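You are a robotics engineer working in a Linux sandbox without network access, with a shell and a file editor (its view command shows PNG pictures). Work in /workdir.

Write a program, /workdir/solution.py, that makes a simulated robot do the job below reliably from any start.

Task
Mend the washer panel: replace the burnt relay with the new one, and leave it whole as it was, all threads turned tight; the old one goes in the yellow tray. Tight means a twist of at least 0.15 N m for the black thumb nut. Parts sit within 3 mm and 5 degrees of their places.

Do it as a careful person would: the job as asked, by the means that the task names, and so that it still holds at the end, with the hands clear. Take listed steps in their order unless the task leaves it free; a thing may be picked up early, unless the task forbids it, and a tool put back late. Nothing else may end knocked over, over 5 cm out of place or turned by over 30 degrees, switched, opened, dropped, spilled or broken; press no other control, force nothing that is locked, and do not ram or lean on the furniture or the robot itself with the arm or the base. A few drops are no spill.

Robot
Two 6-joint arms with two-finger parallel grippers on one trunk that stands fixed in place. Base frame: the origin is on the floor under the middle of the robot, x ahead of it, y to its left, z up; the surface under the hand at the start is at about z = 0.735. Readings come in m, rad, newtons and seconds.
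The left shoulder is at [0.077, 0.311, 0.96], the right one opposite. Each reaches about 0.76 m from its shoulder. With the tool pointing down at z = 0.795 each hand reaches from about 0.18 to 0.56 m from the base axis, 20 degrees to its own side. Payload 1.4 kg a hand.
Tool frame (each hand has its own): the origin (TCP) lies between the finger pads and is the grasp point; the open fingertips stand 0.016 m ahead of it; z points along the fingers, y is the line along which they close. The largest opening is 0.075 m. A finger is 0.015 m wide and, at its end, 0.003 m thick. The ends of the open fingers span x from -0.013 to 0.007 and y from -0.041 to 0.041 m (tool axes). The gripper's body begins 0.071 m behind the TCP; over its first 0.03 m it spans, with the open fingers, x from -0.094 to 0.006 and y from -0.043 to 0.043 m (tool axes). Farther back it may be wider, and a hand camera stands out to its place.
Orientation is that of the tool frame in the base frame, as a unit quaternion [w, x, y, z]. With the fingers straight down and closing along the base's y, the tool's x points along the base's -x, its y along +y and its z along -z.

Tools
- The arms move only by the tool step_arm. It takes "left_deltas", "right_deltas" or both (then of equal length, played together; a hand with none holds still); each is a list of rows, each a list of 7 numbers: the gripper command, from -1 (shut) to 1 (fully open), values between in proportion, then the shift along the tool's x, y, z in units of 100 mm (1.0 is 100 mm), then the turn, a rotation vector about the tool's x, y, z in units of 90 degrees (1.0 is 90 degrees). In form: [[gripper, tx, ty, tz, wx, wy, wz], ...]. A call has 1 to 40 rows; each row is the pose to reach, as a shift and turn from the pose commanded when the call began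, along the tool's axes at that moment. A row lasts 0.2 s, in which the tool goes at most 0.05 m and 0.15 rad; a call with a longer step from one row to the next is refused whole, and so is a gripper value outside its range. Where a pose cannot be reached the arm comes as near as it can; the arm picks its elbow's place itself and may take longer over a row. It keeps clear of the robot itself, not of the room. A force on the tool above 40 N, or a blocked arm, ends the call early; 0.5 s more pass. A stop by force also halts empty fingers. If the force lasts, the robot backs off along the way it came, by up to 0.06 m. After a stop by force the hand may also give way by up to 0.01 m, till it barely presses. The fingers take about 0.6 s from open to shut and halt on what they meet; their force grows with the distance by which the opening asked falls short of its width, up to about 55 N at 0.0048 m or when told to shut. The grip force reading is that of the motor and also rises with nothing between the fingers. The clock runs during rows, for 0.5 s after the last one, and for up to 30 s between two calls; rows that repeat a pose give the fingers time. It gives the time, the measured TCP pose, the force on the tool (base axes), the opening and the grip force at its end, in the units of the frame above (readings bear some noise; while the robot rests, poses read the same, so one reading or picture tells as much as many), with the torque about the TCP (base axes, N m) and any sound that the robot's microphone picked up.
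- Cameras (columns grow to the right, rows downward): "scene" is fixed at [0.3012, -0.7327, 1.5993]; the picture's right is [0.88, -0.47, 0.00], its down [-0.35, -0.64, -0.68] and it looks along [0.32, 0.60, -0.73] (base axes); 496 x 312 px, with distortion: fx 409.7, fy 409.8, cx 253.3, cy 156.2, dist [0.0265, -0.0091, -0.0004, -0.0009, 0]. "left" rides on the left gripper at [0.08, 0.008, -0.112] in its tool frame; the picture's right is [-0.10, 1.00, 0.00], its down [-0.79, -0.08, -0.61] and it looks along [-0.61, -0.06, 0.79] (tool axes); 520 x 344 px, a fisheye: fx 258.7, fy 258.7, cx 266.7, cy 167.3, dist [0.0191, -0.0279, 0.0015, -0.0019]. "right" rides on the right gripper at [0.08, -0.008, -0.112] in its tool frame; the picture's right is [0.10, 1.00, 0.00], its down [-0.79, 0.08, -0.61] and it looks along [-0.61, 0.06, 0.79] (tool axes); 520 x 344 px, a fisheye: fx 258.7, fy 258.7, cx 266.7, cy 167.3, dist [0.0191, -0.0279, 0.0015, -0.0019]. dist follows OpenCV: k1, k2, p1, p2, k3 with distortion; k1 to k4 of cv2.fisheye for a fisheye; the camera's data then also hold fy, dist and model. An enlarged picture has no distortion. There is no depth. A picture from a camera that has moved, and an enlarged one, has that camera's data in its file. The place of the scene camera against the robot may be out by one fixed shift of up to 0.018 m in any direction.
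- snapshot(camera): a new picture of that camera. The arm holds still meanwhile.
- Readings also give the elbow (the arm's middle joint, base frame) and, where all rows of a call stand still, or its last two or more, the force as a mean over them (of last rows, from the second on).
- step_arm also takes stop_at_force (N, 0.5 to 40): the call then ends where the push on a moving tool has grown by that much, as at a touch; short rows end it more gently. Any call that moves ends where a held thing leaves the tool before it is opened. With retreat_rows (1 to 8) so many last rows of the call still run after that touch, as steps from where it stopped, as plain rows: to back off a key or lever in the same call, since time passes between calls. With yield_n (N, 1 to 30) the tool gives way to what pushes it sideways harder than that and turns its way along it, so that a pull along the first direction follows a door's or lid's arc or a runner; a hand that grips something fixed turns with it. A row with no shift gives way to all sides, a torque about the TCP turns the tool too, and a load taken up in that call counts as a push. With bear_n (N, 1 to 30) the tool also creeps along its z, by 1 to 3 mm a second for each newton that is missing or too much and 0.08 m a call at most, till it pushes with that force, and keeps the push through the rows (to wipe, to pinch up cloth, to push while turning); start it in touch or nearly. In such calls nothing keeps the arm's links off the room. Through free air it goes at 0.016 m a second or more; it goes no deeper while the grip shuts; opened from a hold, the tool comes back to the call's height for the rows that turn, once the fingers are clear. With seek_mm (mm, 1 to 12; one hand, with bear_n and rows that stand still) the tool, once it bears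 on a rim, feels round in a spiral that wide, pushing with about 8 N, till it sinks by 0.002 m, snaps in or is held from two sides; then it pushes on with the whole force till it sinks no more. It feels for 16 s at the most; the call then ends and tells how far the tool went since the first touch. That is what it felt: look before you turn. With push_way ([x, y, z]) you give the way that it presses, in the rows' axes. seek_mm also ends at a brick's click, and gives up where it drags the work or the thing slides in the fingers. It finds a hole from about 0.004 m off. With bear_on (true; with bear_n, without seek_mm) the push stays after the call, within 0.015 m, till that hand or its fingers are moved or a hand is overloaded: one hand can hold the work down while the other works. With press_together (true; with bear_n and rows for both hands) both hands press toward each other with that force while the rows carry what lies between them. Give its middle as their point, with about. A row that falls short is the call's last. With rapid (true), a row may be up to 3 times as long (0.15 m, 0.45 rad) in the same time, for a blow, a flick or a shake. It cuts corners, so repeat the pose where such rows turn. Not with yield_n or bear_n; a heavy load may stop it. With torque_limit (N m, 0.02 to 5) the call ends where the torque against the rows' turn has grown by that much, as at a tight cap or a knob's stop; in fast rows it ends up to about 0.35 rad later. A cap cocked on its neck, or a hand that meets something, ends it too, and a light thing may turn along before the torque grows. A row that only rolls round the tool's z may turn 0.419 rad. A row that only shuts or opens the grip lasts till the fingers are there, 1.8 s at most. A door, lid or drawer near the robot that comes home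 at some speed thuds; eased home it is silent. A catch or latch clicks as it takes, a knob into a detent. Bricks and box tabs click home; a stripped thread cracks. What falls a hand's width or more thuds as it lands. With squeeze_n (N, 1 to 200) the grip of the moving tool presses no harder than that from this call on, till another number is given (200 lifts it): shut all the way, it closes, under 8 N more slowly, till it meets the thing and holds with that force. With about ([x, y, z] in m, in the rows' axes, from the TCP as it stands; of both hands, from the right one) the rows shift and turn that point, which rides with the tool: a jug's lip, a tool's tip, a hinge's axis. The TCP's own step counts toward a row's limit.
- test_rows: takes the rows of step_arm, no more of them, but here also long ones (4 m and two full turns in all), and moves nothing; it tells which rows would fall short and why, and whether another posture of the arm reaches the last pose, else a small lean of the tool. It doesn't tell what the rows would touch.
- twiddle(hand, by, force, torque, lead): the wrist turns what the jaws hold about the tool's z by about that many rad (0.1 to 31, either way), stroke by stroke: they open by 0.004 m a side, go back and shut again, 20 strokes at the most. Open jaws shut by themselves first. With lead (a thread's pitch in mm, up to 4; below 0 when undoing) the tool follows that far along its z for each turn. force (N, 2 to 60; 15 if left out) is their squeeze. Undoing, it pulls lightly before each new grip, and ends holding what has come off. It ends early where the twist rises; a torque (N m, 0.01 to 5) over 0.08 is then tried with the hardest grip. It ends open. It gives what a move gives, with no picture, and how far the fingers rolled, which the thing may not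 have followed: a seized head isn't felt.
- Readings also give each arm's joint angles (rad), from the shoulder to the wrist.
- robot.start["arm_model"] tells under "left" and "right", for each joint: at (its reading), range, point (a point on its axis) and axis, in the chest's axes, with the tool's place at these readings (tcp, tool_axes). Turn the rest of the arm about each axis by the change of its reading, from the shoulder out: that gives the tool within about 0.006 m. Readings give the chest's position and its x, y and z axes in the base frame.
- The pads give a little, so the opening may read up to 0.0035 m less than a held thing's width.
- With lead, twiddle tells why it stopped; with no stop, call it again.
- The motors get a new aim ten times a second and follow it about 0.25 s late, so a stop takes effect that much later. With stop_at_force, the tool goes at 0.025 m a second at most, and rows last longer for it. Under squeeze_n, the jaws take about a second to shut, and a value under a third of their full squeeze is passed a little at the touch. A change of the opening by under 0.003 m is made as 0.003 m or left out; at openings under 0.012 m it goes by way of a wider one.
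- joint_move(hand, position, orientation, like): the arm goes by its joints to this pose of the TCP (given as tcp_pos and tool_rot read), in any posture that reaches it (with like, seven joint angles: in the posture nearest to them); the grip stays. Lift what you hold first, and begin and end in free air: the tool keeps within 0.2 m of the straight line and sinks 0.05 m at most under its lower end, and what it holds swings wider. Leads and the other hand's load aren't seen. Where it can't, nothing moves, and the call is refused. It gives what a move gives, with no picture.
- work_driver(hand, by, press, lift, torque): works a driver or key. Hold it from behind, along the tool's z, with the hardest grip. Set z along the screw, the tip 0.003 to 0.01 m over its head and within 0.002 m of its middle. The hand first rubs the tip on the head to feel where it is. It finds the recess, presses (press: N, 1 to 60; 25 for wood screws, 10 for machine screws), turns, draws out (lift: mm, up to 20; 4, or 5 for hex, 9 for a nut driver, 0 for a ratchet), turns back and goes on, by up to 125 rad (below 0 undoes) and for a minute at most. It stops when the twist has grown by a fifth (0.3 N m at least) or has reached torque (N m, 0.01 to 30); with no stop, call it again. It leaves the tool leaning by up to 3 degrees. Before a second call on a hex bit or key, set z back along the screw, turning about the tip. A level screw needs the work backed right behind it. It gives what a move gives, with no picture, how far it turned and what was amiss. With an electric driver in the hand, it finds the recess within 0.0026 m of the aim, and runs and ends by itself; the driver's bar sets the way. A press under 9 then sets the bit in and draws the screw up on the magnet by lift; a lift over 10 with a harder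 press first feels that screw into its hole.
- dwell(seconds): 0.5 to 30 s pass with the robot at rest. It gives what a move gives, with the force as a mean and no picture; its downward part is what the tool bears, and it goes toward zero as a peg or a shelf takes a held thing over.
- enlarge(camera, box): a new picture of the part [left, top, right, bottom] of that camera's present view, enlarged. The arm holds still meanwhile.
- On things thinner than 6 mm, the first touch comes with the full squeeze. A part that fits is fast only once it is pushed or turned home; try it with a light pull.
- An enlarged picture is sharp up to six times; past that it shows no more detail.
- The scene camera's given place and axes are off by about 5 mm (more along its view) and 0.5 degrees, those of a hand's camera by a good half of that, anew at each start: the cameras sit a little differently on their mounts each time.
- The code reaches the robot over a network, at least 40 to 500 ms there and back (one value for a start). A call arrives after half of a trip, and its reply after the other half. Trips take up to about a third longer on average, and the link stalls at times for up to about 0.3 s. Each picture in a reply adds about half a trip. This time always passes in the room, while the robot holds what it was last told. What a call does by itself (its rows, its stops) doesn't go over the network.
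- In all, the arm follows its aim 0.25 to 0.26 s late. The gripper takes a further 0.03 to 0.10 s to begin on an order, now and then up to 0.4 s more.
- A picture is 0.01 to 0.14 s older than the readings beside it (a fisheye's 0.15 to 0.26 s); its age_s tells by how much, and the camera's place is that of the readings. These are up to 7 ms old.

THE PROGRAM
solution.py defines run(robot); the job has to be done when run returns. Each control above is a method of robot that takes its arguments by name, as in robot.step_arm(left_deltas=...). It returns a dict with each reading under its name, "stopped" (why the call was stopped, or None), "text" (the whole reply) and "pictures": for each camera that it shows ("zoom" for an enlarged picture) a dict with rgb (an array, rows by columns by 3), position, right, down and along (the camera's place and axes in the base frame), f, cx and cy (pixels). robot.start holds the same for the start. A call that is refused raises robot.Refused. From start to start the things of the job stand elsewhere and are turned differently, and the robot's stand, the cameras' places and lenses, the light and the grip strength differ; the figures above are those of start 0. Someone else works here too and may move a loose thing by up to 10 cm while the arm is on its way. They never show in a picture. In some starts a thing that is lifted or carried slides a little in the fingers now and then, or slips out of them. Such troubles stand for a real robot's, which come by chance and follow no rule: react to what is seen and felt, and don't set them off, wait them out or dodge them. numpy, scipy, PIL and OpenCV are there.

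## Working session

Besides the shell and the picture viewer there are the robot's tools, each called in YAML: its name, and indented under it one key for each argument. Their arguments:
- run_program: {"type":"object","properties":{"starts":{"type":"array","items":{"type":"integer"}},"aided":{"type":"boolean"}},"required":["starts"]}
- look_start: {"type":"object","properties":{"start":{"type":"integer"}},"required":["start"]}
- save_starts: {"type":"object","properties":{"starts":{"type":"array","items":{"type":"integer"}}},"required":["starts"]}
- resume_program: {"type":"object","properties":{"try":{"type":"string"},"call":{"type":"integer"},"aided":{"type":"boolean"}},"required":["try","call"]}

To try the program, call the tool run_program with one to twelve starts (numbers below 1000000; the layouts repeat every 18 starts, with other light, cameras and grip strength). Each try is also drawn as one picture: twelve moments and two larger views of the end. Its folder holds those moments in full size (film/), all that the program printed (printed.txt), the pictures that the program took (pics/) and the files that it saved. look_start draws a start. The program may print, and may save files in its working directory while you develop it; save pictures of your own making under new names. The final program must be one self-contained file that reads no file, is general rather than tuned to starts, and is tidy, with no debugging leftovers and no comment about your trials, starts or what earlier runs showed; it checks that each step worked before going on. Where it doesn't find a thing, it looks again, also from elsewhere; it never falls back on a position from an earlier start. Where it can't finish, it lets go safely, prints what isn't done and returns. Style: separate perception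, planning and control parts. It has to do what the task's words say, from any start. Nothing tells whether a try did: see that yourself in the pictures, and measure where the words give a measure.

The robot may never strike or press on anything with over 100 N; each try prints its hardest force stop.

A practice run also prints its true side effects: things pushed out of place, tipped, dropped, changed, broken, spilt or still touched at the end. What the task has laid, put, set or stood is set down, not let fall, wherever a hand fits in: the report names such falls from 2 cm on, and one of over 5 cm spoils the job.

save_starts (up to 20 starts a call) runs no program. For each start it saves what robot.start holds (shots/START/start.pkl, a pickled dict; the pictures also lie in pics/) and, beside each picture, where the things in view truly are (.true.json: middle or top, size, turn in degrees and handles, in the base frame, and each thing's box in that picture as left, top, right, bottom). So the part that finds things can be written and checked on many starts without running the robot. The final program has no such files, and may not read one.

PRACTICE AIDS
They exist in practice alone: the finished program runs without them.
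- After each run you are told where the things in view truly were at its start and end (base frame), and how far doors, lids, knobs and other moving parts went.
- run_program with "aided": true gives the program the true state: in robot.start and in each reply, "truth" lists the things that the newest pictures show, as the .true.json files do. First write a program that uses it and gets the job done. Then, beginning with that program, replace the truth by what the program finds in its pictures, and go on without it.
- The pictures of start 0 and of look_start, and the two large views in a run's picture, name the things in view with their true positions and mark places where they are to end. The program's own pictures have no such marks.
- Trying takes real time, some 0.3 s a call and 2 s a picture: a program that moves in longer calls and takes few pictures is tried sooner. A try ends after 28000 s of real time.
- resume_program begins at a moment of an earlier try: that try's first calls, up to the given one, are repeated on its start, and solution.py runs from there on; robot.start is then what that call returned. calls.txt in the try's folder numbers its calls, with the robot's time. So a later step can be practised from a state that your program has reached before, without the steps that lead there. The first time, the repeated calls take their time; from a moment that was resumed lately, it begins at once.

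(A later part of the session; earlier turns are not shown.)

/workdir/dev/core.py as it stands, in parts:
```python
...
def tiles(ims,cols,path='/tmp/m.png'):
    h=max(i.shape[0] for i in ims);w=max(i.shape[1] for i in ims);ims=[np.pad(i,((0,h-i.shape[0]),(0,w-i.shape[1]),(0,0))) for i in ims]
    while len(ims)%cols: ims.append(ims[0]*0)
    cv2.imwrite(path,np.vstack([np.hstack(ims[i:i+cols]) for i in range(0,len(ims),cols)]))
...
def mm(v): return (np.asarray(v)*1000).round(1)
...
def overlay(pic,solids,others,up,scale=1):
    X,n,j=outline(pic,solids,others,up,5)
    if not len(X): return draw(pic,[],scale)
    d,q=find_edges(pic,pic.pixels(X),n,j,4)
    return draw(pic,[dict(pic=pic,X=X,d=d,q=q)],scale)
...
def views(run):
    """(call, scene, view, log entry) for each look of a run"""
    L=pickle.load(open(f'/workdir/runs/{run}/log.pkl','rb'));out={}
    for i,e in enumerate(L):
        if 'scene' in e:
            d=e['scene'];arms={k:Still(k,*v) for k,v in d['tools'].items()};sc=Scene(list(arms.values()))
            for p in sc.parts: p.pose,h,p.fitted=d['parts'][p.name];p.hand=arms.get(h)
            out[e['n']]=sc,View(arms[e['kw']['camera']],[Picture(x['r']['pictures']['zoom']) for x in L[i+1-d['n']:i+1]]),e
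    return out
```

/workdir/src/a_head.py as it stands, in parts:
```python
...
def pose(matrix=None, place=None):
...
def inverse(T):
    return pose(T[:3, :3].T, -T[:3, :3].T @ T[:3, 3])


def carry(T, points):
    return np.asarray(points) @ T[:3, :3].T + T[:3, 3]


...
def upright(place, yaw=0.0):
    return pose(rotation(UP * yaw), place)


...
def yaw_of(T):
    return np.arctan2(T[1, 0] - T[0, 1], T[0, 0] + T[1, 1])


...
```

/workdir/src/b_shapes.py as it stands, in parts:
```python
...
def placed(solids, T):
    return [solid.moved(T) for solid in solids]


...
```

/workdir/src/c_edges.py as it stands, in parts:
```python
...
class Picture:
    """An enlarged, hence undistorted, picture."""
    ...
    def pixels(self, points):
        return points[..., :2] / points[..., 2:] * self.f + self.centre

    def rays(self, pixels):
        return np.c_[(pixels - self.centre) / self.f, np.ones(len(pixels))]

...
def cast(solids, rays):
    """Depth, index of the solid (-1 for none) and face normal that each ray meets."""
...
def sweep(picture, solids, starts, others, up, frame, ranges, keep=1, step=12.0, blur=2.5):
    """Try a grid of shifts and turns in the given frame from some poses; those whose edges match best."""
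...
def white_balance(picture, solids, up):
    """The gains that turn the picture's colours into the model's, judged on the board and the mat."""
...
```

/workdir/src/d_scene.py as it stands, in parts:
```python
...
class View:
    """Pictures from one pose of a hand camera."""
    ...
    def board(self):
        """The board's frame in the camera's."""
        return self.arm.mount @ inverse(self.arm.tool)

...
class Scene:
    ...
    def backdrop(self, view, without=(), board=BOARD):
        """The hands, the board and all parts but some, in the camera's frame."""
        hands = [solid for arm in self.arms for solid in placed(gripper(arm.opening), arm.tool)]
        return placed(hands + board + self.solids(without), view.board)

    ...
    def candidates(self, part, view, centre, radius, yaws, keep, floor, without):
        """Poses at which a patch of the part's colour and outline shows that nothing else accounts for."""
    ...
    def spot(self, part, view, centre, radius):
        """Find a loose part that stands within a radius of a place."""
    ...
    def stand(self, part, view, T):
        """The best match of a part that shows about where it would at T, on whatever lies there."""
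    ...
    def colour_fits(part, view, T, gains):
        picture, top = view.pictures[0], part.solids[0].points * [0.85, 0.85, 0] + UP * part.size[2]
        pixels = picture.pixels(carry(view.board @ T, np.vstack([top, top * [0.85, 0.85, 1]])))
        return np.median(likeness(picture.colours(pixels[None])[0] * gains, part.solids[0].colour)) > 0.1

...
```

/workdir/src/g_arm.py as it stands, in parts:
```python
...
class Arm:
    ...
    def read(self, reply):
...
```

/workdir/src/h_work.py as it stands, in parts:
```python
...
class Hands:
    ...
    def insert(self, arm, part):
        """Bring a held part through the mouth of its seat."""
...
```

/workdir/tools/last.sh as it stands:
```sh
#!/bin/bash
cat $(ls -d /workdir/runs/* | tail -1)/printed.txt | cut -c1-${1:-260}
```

```bash
cd /workdir; tools/last.sh 150 | head -150
```

```text
###### 5 lift the hood off
  [133] look l n=1082 s=0.94 [-0.3  0.3 -0.3 -1.6  2.4 -0.6]
     trim True 2 [1.4 0.6 0.5] -> [ 1.  -0.3  0.3] [-9. -2.  1.]
 [137] close hood True o 0.0328 [-0.1 81.8 17. ] ([1.0, 82.0, 18.0], 0.0, 0)
 [138] lift_out hood True o 0.0328 [-1.  82.1 31.9] ([0.0, 83.0, 32.0], 0.0, 1)
 [143] let_go hood  o 0.0488 [-126.3   86.     0. ] ([-124.0, 87.0, -0.0], 0.0, 0)
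###### result True
== checkpoint 6 call 143 t=470.5
###### 6 pull the burnt relay out
  [146] look l n=1146 s=0.94 [ 0.9  2.1  0.2 -3.9  4.   4. ]
  [150] look r n=525 s=0.93 [-0.  -0.  -0.2 -4.7 -0.9 -1.8]
     trim True 1 [ 0.8 -0.3 -7.4] -> [ 0.5 -0.8 -0.2] [ 5. -3.  4.]
 [153] hold_down   o 0.0
 [154] close burnt relay True o 0.02 [-0.  81.5 19. ] ([0.0, 82.0, 20.0], 0.0, 0)
   [158] step_arm: None {'heard': 'pop'}
 [159] pull  True o 0.02
 [168] let_go burnt relay  o 0.036 [-126.3   10.2    0. ] ([-125.0, 10.0, -0.0], 0.0, 0)
###### result True
== checkpoint 7 call 168 t=527.2
###### 7 put the burnt relay in the tray
  [171] look r n=218 s=0.90 [-0.1 -1.3  0.1 -0.3 -0.7 -1.1]
     spot burnt relay True (array([-125.3,    8.9,    2.2]), 0) true ([-125.0, 10.0, -0.0], 0.0, 0)
 [174] close burnt relay True o 0.0148 [-124.8    8.9    2.2] ([-124.0, 11.0, 0.0], 1.0, 0)
  [176] look r n=17 s=0.94 LOST
     spot tray False  true ([0.0, -255.0, 9.0], 0.0, 0)
  [179] look r n=145 s=0.96 [-0.5  0.5  0.7  3.7 -2.8  0.1]
     spot tray True (array([   1.2, -255.2,    7.9]), 0) true ([0.0, -255.0, 9.0], 0.0, 0)
  [182] look r n=150 s=0.93 [-0.3  1.7  0.3  2.5 -0.2  1.6]
     spot tray False  true ([0.0, -255.0, 9.0], 0.0, 0)
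  [187] look r n=156 s=0.93 [ 0.   0.4  0.3  1.6 -2.2  1.2]
     spot tray True (array([   0.8, -255.5,    8. ]), 0) true ([0.0, -255.0, 9.0], 0.0, 0)
  [190] look r n=139 s=0.97 [-0.3  0.9  0.2  2.5 -0.3  0.4]
     spot tray True (array([   0.5, -255.6,    8.8]), 0) true ([0.0, -255.0, 9.0], 0.0, 0)
 [197] let_go burnt relay  o 0.0308 [  -0.5 -255.5   11.8] ([3.0, -255.0, 12.0], -88.0, 0)
  [198] look r n=128 s=0.98 [-0.   0.3 -0.5  0.3 -0.1  0. ]
     spot burnt relay True (array([   3.6, -255.3,   13.1]), -88) true ([3.0, -255.0, 12.0], -88.0, 0)
###### result True
== checkpoint 8 call 199 t=582.7
###### 8 plug the new relay in
  [202] look l n=320 s=0.91 [-0.5 -1.9  0.3 -7.2 -2.4  1. ]
     spot new relay True (array([-51.3, 211.3,  10.6]), 69) true ([-50.0, 212.0, 8.0], 69.0, 0)
     trim True 3 [ 3.3 -1.3  1.9] -> [-0.4  0.1 -0.1] [ 2. -2.  2.]
 [208] close new relay True o 0.0198 [-50.9 211.2  10.6] ([-50.0, 211.0, 10.0], 69.0, 0)
  [211] look l n=920 s=0.91 [-1.2 -1.2 -0.1 -2.4  0.6  0.7]
     refit new relay n=115 s=0.90 [ 3.1 -0.2 -1.5 -0.7  4.6  1.2] at [ 2.9 82.1 34.2]
  [214] look l n=935 s=0.91 [ 0.4 -0.   0.3  0.4 -0.8 -0.8]
     refit new relay n=117 s=0.93 [ 0.1 -0.1 -0.1  0.1  0.3  0.2] at [ 1.9 80.1 28.5]
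     trim True 3 [-0.3  0.4  0. ] -> [-0.1  0.3 -0.3] [ 1. -1. -1.]
 [219] lower new relay True o 0.0198 [ 0.3 81.2 19.2] ([0.0, 82.0, 20.0], 0.0, 1)
  [221] look l n=826 s=0.87 [ 0.2  0.2  0.3  1.5 -2.5 -0.4]
     refit new relay n=43 s=0.46 [0. 0. 0. 0. 0. 0.] at [ 0.6 81.3 19.5]
   [229] step_arm: None {'heard': 'snap'}
 [230] push_home new relay True o 0.0198 [ 0.2 81.5 17.2] ([0.0, 81.0, 20.0], 0.0, 0)
 [233] let_go new relay  o 0.0358 [ 0.  81.5 19. ] ([0.0, 81.0, 20.0], 0.0, 0)
  [235] look l n=1072 s=0.94 [ 0.3 -0.3  0.  -1.2  0.4 -3.6]
     offset new relay [ -0.2  -0.    0.4   0.8 -17.9   1.2] s=0.46 ([0.0, 81.0, 20.0], 0.0, 0)
###### result True
== checkpoint 9 call 235 t=641.5
###### 9 put the hood back
  [237] look l n=196 s=0.93 [ 0.5  0.3  1.1 -0.5 -4.3  2.2]
     spot hood True (array([-125.1,   85.5,   -0.7]), 0) true ([-125.0, 86.0, -0.0], 0.0, 0)
     trim True 1 [ 0.7 -1.2  2.3] -> [-0.3 -0.6  0.5] [-2.  1. -3.]
 [241] close hood True o 0.0328 [-125.1   85.9   -0.6] ([-125.0, 86.0, 0.0], 0.0, 0)
  [244] look l n=855 s=0.96 [ 0.   0.3 -0.1 -2.6  4.1 -1.7]
     refit hood n=475 s=0.99 [-0.  -0.2  0.3 -2.5 -7.7  1.5] at [-1.4 79.6 46.7]
  [247] look l n=881 s=0.94 [-0.3 -0.5  0.   0.4 -1.7 -1.9]
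     refit hood n=484 s=0.97 [-0.2  0.   0.2  0.6 -1.9 -0.8] at [ 1.1 79.6 29.4]
     trim True 2 [0.8 0.8 0. ] -> [-0.  -0.1 -0.4] [-6.  9.  2.]
 [251] lower hood True o 0.0328 [ 0.8 81.2 16.4] ([1.0, 81.0, 18.0], 0.0, 0)
  [253] look l n=718 s=0.96 [ 0.4  0.1  0.4 -0.3 -0.5 -1.3]
     refit hood n=491 s=1.00 [-0.1 -0.   0.1 -2.  -0.1 -3.3] at [ 1.  81.3 17. ]
 [256] let_go hood  o 0.0488 [ 0.1 81.5 17. ] ([1.0, 81.0, 16.0], 0.0, 0)
  [258] look l n=948 s=0.96 [ 0.4  0.4 -0.3 -0.5 -1.7 -0.6]
     offset hood [ 0.4 -0.  -0.2 -0.8 -4.  -1.9] s=0.99 ([1.0, 81.0, 16.0], 0.0, 0)
###### result True
== checkpoint 10 call 258 t=680.7
###### 10 put the fascia back
  [261] look r n=45 s=1.00 LOST
     spot fascia True (array([-204.3,   -1.8,   -0.6]), 0) true ([-204.0, -2.0, 0.0], 0.0, 0)
 [263] close fascia True o 0.0578 [-203.9   -1.8   -0.6] ([-204.0, -2.0, 0.0], 0.0, 0)
  [265] look r n=2 s=1.00 LOST
     refit fascia n=248 s=0.85 [ 0.1 -0.1  0.3  2.8  0.2 -1.5] at [-2.1  1.2 66.1]
  [267] look l n=229 s=0.91 [-0.9  0.6 -0.6  0.8  1.9 -2.2]
     refit fascia n=164 s=0.83 [-0.3 -2.4 -0.4  4.9  0.5 -1.1] at [-2.3 -1.3 65.7]
  [269] look l n=191 s=0.95 [-0.  -0.1 -0.  -0.7 -0.3  1.6]
     refit fascia n=218 s=0.96 [-0.3  0.1  0.1 -3.7  0.8 -0.7] at [-1.2 -1.1 36.3]
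     trim False 4 [2.  1.  2.2] -> [ 0.7 -0.4  1.4] [ 2. -5. -2.]
     trim False 4 [ 0.7 -0.4  1.4] -> [0.6 0.1 1.5] [ 3. -6. -1.]
     trim True 1 [0.6 0.1 1.5] -> [ 0.5 -0.   1.3] [ 3. -5. -1.]
 [281] lower fascia True o 0.0578 [ 0.3 -0.2 21. ] ([1.0, 0.0, 21.0], 0.0, 0)
  [282] look l n=183 s=0.93 [ 0.  -0.4  0.1 -1.  -0.4  0.6]
     refit fascia n=213 s=0.97 [ 0.5 -0.1  0.5 -4.3  0.2  0. ] at [ 0.8 -0.3 21.5]
 [285] let_go fascia  o 0.0738 [ 0.3 -0.6 21. ] ([1.0, 0.0, 21.0], 0.0, 0)
  [286] look r n=183 s=0.94 [-0.7 -2.6 -0.8 -0.6  0.5 -4.5]
     refit housing n=5 s=0.28 [0. 0. 0. 0. 0. 0.] at [ 0.3 -0.6  0. ]
     offset fascia [ 0.1  0.2 -0.1 -1.5 -2.8 -0.1] s=0.99 ([1.0, 0.0, 21.0], 0.0, 0)
###### result True
== checkpoint 11 call 286 t=741.8
###### 11 do the left nut up
  [289] look l n=145 s=0.96 [-0.2  0.2 -0.2  1.3  0.5  0.3]
     spot left nut True (array([-127.9,  151.7,   -0.2]), 0) true ([-128.0, 152.0, 0.0], -136.0, 0)
     trim True 2 [ 1.  -0.7  1.6] -> [0.2 0.1 1.3] [ 3. -1. -4.]
 [294] close left nut True o 0.0236 [-128.   151.6   -0.2] ([-128.0, 151.0, 0.0], -136.0, 0)
  [297] look l n=578 s=0.78 [-0.1 -0.1 -0.8 -0.4 -2.   1.1]
     refit left nut n=137 s=1.00 [ -1.    0.6   0.9  -4.3 -18.3  -0.3] at [ -1.8 119.8  69.9]
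  [300] look l n=614 s=0.79 [-0.  -0.3  0.1  0.3  0.5  1.4]
     refit left nut n=137 s=0.96 [-0.1  0.1  0.1 -0.5 -2.3 -0.1] at [  2.7 120.5  63.4]
     trim False 4 [-0.8 -0.5 -1.4] -> [-1.9  1.1 -1.2] [ 8. 10.  3.]
     trim False 4 [-1.9  1.1 -1.2] -> [ 1.3 -0.7 -1. ] [ 1. -2.  3.]
     trim False 4 [ 1.3 -0.7 -1. ] -> [ 1.  -1.  -0.9] [ 1. -1.  2.]
 [314] lower left nut True o 0.0236 [  0.2 120.7  52.8] ([1.0, 122.0, 53.0], -136.0, 2)
  [316] look l n=616 s=0.75 [ 0.4  0.2 -0.1  1.4 -2.  -1.2]
     refit left nut n=133 s=0.94 [-0.1  0.   0.1 -0.7 -3.8 -0.1] at [  0.5 120.9  52.7]
 [319] let_go left nut  o 0.0396 [  0.3 121.   51. ] ([0.0, 122.0, 51.0], -136.0, 0)
  [322] look l n=575 s=0.90 [-0.3 -1.8  0.1 -0.9 -1.4 -1.1]
 [339] spin left nut  o 0.0416 [  0.1 121.   51. ] ([0.0, 122.0, 45.0], -148.0, 0)
 [349] tighten left nut True o 0.0422 [  0.1 121.   51. ] ([0.0, 122.0, 45.0], -149.0, 0)
  [352] look l n=761 s=0.95 [ 0.2  0.6 -0.  -3.5 -4.2  3.4]
     offset left nut [ -0.5   0.3   1.5   8.3 -15.1  -0.1] s=0.40 ([0.0, 122.0, 45.0], -149.0, 0)
###### result True
== checkpoint 12 call 352 t=938.1
###### 12 do the right nut up
  [355] look r n=52 s=1.00 LOST
     spot right nut True (array([-129.4, -154. ,    0.8]), 0) true ([-128.0, -153.0, 0.0], -137.0, 0)
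 [358] close right nut True o 0.0234 [-129.4 -154.     0.8] ([-128.0, -153.0, 0.0], -137.0, 0)
  [361] look r n=656 s=0.90 [ 0.5 -1.1  0.7 -0.2  0.2 -1.4]
     refit housing n=136 s=0.65 [-0.2  0.8  0.  -0.  -0.  -2. ] at [-0.3  0.2  0. ]
     refit right nut n=135 s=0.99 [ 0.1 -0.  -0.2  2.  -6.1  0.2] at [   0.2 -119.8   71.4]
  [364] look r n=653 s=0.89 [-0.6  0.7 -0.3 -1.   2.   1.7]
     refit right nut n=114 s=0.99 [-0.  -0.   0.   0.9 -4.1  0.1] at [   0.2 -119.9   60.1]
     trim False 4 [ 0.2 -1.3  0. ] -> [ 1.2 -0.1 -0.2] [ 6. -0.  1.]
     trim False 4 [ 1.3 -0.1  0. ] -> [-0.9 -0.3 -0.3] [6. 8. 2.]
     trim True 1 [-0.8 -0.3  0. ] -> [0.2 0.1 0. ] [8. 4. 2.]
 [375] lower right nut True o 0.0232 [  -0.8 -121.8   51.6] ([0.0, -122.0, 51.0], -137.0, 0)
  [377] look r n=632 s=0.87 [-0.2 -0.   0.4 -0.9 -5.3 -1.2]
     refit right nut n=119 s=0.92 [-0.2 -0.1  0.2  1.9 -8.5  0. ] at [  -1.1 -121.9   52.2]
 [380] let_go right nut  o 0.0392 [  -0.4 -121.5   51. ] ([0.0, -122.0, 51.0], -137.0, 0)
  [383] look r n=626 s=0.92 [-0.2 -0.7  0.8 -0.5 -9.2 -2.6]
     trim False 4 [-1.5 -1.2 -1.8] -> [ 0.2 -0.2  1.1] [ 4. -1.  0.]
 [404] spin right nut  o 0.0422 [  -0.4 -121.2   51. ] ([-1.0, -122.0, 45.0], -148.0, 0)
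 [415] tighten right nut True o 0.0416 [  -0.4 -121.2   51. ] ([-1.0, -122.0, 45.0], -152.0, 0)
  [418] look r n=645 s=0.94 [ 0.8  0.2 -0.2 -2.9  4.6  3.1]
     offset right nut [-0.1 -0.2  0.8 13.4 -1.6  0. ] s=0.83 ([-1.0, -122.0, 45.0], -152.0, 0)
###### result True
== checkpoint 13 call 418 t=1134.0
###### 13 push the knob on
  [420] look r n=111 s=0.96 [ 0.6  0.9  0.9 -0.7 -2.3  2.3]
     spot knob False  true ([-126.0, -67.0, 0.0], 0.0, 0)
  [425] look r n=203 s=0.95 [-0.2  0.3  0.4  0.3 -1.4  4. ]
     spot knob False  true ([-126.0, -67.0, 0.0], 0.0, 0)
```

```bash
cd /workdir; cat >> dev/core.py <<'E'
def respot(run,n,name,radius=0.03,show=None):
    """replay spot() on a logged look, with the logged close-ups"""
    V=views(run) if isinstance(run,str) else run
    sc,v,e=V[n];part=[p for p in sc.parts if p.name==name][0];centre=e['scene']['aim']
    floor,gains=sc.floor(centre,part),white_balance(v.pictures[0],sc.backdrop(v),v.up)
    yaws=(0 if part.pose is None else yaw_of(part.pose))+np.arange(-90,90,5)*DEG*(part.period>0)
    out=[]
    for T in sc.candidates(part,v,centre,radius+part.size[1],np.unique(yaws),3,floor,[part]):
        aim=carry(v.board@T,UP*part.size[2]/2)
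        pics=[p for p in e['after'] if np.linalg.norm(p.pixels(aim)-260)<120]
        close=View(v.arm,pics[:1] or v.pictures[:1]);m=sc.stand(part,close,T)
        print(n,name,'cand',mm(T[:3,3]),round(yaw_of(T)/DEG),'closeup' if pics else 'wide','->',mm(m.pose[:3,3]),round(yaw_of(m.pose)/DEG),m.count,round(m.share,2),sc.colour_fits(part,close,m.pose,gains),gains.round(2))
        out.append(overlay(close.pictures[0],placed(part.solids,close.board@m.pose),sc.backdrop(close,[part]),v.up))
    return [v.pictures[0].rgb[...,::-1].astype(np.uint8)]+out
E
python3 - <<'E'
s=open('dev/core.py').read()
s=s.replace("""            out[e['n']]=sc,View(""","""            e['after']=[Picture(x['r']['pictures']['zoom']) for x in itertools.takewhile(lambda x:x['kind']=='enlarge',L[i+1:])]
            out[e['n']]=sc,View(""")
open('dev/core.py','w').write(s)
E
python3 - <<'E'
import sys;sys.path.insert(0,'/workdir/dev')
from core import *
V=views('032_start9')
ims=respot(V,176,'tray')[:2]+respot(V,182,'tray')[:2]+respot(V,420,'knob')[:2]+respot(V,425,'knob',.13)[:2]
tiles(ims,4)
E
```

```text
176 tray cand [  -0.4 -263.5    9. ] 0 closeup -> [  -1.3 -254.     8.1] 0 267 0.72 False [1.   1.04 1.1 ]
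182 tray cand [ -17.  -255.4    9. ] 0 closeup -> [  -7.7 -255.6    8.9] 0 231 0.52 False [0.95 0.98 1.05]
182 tray cand [  -8.6 -255.4    9. ] 0 closeup -> [   0.5 -255.6    8.8] 0 336 0.95 True [0.95 0.98 1.05]
182 tray cand [  -9.8 -242.2    9. ] -20 closeup -> [  -4.1 -253.7    9.1] -7 74 0.17 True [0.95 0.98 1.05]
420 knob cand [-176.8  -15.3    0. ] 0 closeup -> [-169.3  -19.8   -0. ] 0 0 0.0 True [1.05 1.06 1.11]
420 knob cand [-101.2  -15.3    0. ] 0 closeup -> [-108.1   -8.5   -0. ] 0 38 0.1 True [1.05 1.06 1.11]
420 knob cand [-175.6 -108.9    0. ] 0 wide -> [-165.1 -105.9   -0. ] 0 0 0.0 True [1.05 1.06 1.11]
425 knob cand [ -12.8 -120.1    0. ] 0 closeup -> [ -58.5 -107.8   44.9] 0 73 0.23 True [1.04 1.06 1.12]
425 knob cand [ -14.  -104.5    0. ] 0 closeup -> [ -57.2 -115.8   45. ] 0 66 0.17 True [1.04 1.06 1.12]
425 knob cand [  23.2 -122.5    0. ] 0 closeup -> [ -16.5 -118.5   45. ] 0 78 0.27 True [1.04 1.06 1.12]
```

View /tmp/m.png

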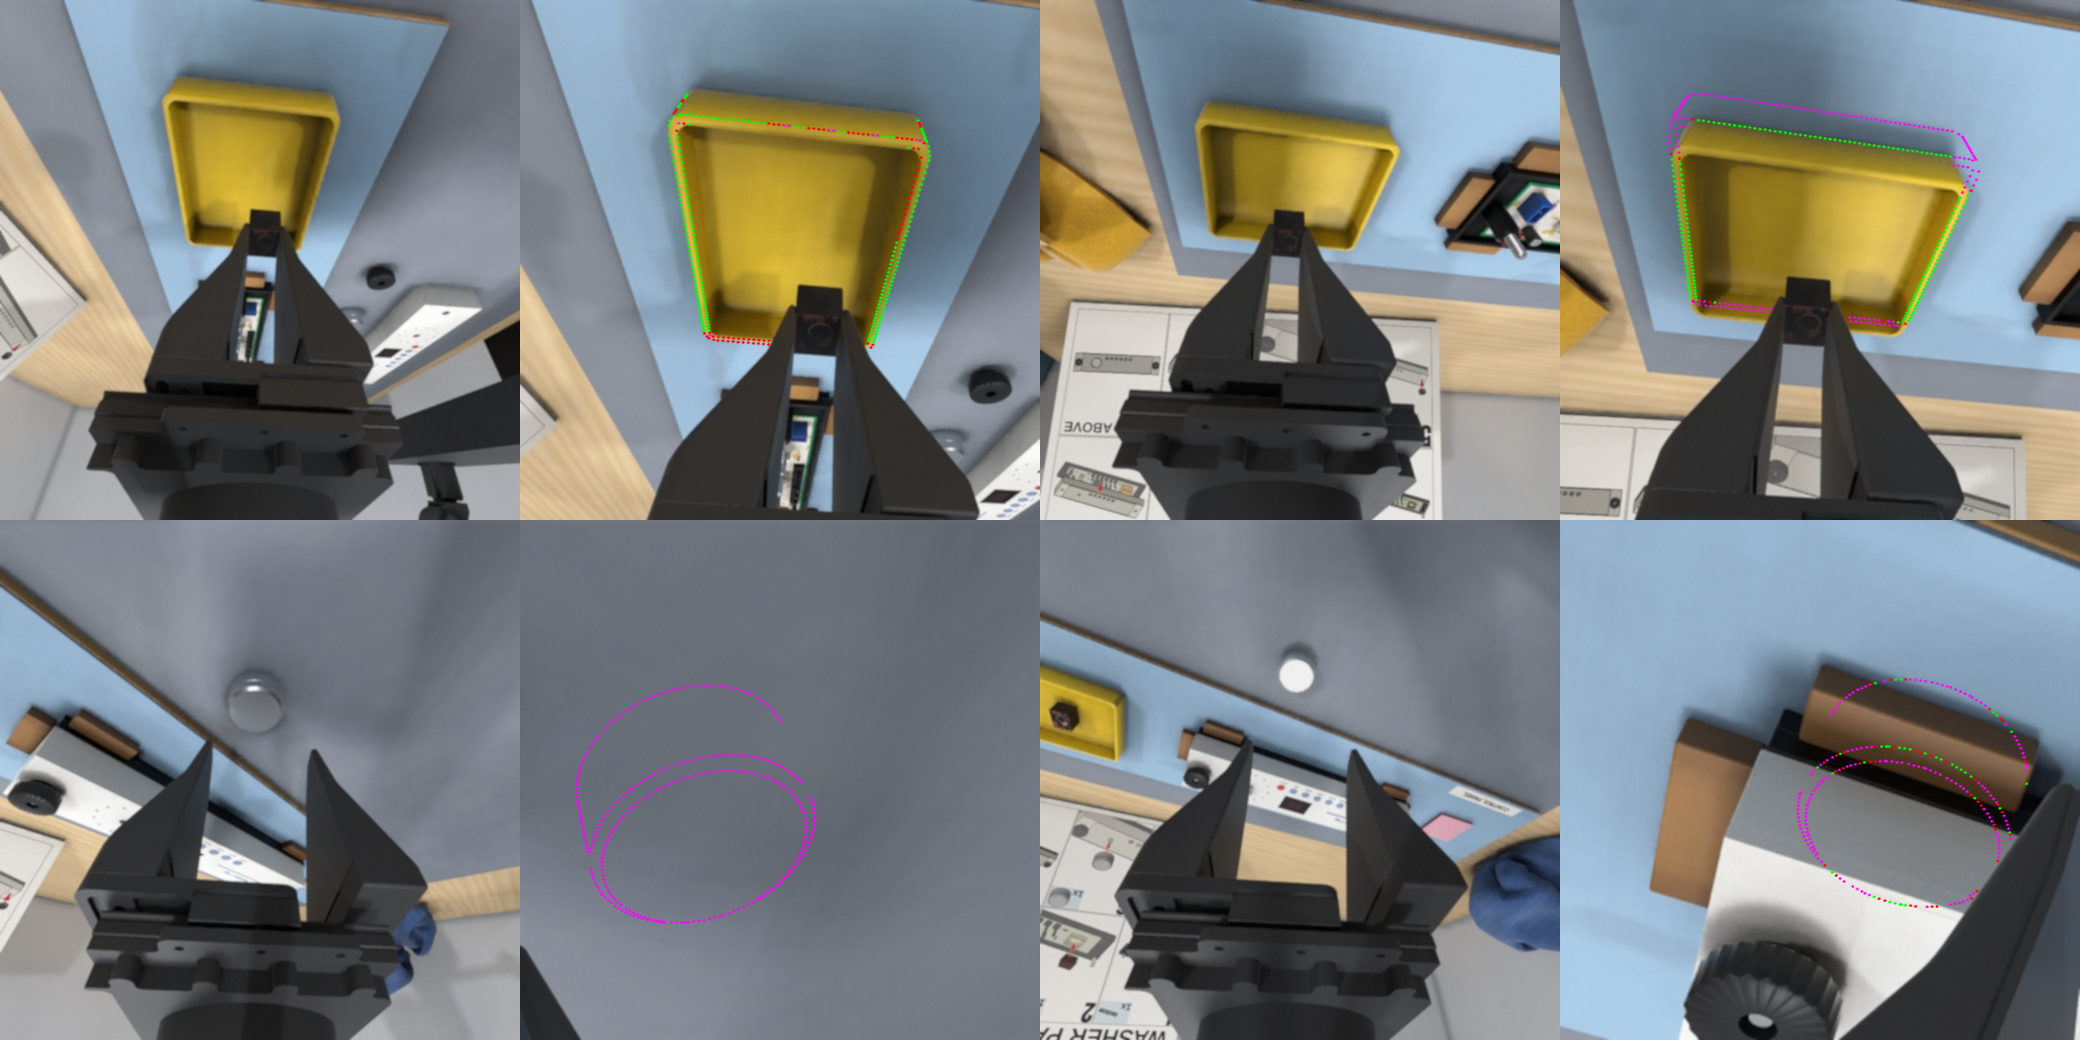

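```bash
cd /workdir; cat > /tmp/t3.py <<'E'
import sys;sys.path.insert(0,'/workdir/dev')
from core import *
V=views('032_start9')
for n,(sc,v,e) in V.items():
    if n<420: continue
    part=sc.knob;c=e['scene']['aim'];T=v.board@upright([c[0],c[1],0]);t=time.time()
    r=np.arange(-.162,.162,.0015)
    inv=inverse(v.board);true=np.array([-.126,-.067,.018]);px=v.pictures[0].pixels(carry(v.board,true))
    occ=cast(sc.backdrop(v,[part]),v.pictures[0].rays(px[None]))[0][0]<carry(v.board,true)[2]
    for blur in(1.2,2):
        G=sweep(v.pictures[0],part.solids,[T],[],v.up,T,[r,r,0,0,0,0],keep=6,step=4,blur=blur)
        print(n,mm(c[:2]),px.round(),occ,blur,[mm((inv@g)[:2,3]).round().astype(int).tolist() for g in G],round(time.time()-t,1))
E
python3 /tmp/t3.py
```

```text
420 [-128.   -62.5] [253. 192.] False 1.2 [[31, 48], [-38, 92], [30, 44], [-38, -104], [-36, 88], [-36, 98]] 0.6
420 [-128.   -62.5] [253. 192.] False 2 [[31, 48], [26, 46], [-38, -104], [-38, -120], [-38, 92], [32, 53]] 1.2
425 [-128.   -62.5] [255. 156.] False 1.2 [[-126, -67], [32, -124], [13, -1], [10, 52], [8, -108], [-16, -104]] 0.4
425 [-128.   -62.5] [255. 156.] False 2 [[-126, -67], [-122, -66], [32, -124], [10, -108], [-126, -62], [6, -106]] 0.7
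430 [-228.   -62.5] [210. 232.] True 1.2 [[-128, -67], [-68, -100], [-72, -98], [-69, 86], [-68, 90], [-74, 83]] 0.4
430 [-228.   -62.5] [210. 232.] True 2 [[-72, -98], [-68, -100], [-70, 84], [-69, 89], [-75, -94], [-72, 80]] 0.8
435 [-48.  -62.5] [297.  55.] False 1.2 [[33, -126], [32, -2], [28, -126], [32, 12], [38, -126], [32, 8]] 0.4
435 [-48.  -62.5] [297.  55.] False 2 [[32, -124], [36, -124], [32, -128], [27, -124], [32, -2], [36, -128]] 0.8
440 [-128.    77.5] [78. 57.] False 1.2 [[10, 212], [-125, -66], [32, 138], [-14, 134], [7, 46], [6, 211]] 0.4
440 [-128.    77.5] [78. 57.] False 2 [[-125, -66], [10, 212], [7, 46], [6, 212], [10, 217], [32, 138]] 0.8
445 [-128.  -202.5] [401. 194.] False 1.2 [[-16, -218], [-20, -218], [-11, -216], [7, -140], [-24, -218], [12, -120]] 0.4
445 [-128.  -202.5] [401. 194.] False 2 [[-17, -216], [-12, -218], [10, -118], [-22, -218], [-26, -218], [7, -140]] 0.7
450 [-248.    77.5] [ 49. 166.] False 1.2 [[-126, -65], [-104, 61], [-113, 61], [-122, -65], [-126, -70], [-112, -71]] 0.4
450 [-248.    77.5] [ 49. 166.] False 2 [[-128, -65], [-124, -66], [-128, -70], [-132, -64], [-113, -70], [-132, -68]] 0.8
455 [-248.  -202.5] [358. 272.] True 1.2 [[-114, -78], [-108, -75], [-104, -75], [-116, -82], [-88, -243], [-107, -80]] 0.4
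455 [-248.  -202.5] [358. 272.] True 2 [[-118, -78], [-108, -75], [-120, -82], [-116, -82], [-104, -75], [-88, -243]] 0.7
460 [-328.   -62.5] [188. 269.] False 1.2 [[-202, -48], [-202, 12], [-214, 6], [-198, -48], [-172, -49], [-198, -18]] 0.4
460 [-328.   -62.5] [188. 269.] False 2 [[-204, 11], [-214, 5], [-202, -48], [-208, 10], [-199, 14], [-198, -18]] 0.8
466 [-128.   -62.5] [257. 164.] False 1.2 [[-126, -66], [31, -139], [-16, -134], [6, -40], [26, -139], [-36, -115]] 0.4
466 [-128.   -62.5] [257. 164.] False 2 [[-126, -66], [32, -139], [7, -40], [28, -138], [-16, -136], [32, -144]] 0.9
471 [-228.   -62.5] [312. 235.] True 1.2 [[-128, -66], [-69, -126], [-75, -55], [-74, -122], [-68, -52], [-102, -205]] 0.4
471 [-228.   -62.5] [312. 235.] True 2 [[-128, -64], [-69, -54], [-72, -124], [-74, -55], [-123, -66], [-72, -224]] 0.9
476 [-48.  -62.5] [198.  85.] False 1.2 [[34, -145], [33, -2], [33, -13], [15, -224], [14, -220], [34, -150]] 0.4
476 [-48.  -62.5] [198.  85.] False 2 [[34, -14], [15, -224], [33, -2], [36, -145], [14, -220], [30, -14]] 0.8
481 [-128.    77.5] [129. 219.] False 1.2 [[13, -32], [31, 124], [32, 120], [8, 110], [-14, 108], [8, -30]] 0.4
481 [-128.    77.5] [129. 219.] False 2 [[12, -32], [10, 110], [16, -32], [32, 120], [30, 124], [6, 110]] 0.7
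486 [-128.  -202.5] [444.  66.] False 1.2 [[4, -255], [-11, -231], [28, -270], [0, -255], [-6, -228], [32, -351]] 0.3
486 [-128.  -202.5] [444.  66.] False 2 [[2, -255], [-14, -230], [7, -256], [-18, -230], [-10, -230], [-11, -234]] 0.7
491 [-248.    77.5] [212. 286.] True 1.2 [[-104, -66], [-114, -59], [-101, -71], [-104, 90], [-106, -62], [-88, 24]] 0.4
491 [-248.    77.5] [212. 286.] True 2 [[-116, -59], [-106, -68], [-101, -70], [-118, -54], [-106, -64], [-114, -64]] 0.8
496 [-248.  -202.5] [472. 156.] False 1.2 [[-128, -66], [-90, -276], [-128, -70], [-95, -274], [-212, -345], [-132, -66]] 0.4
496 [-248.  -202.5] [472. 156.] False 2 [[-130, -66], [-125, -66], [-130, -70], [-90, -276], [-134, -68], [-95, -273]] 0.8
501 [-328.   -62.5] [374. 272.] False 1.2 [[-194, -98], [-190, -102], [-226, -64], [-186, -103], [-180, -73], [-226, -110]] 0.5
501 [-328.   -62.5] [374. 272.] False 2 [[-196, -98], [-190, -102], [-228, -108], [-226, -64], [-200, -97], [-186, -103]] 0.9
```

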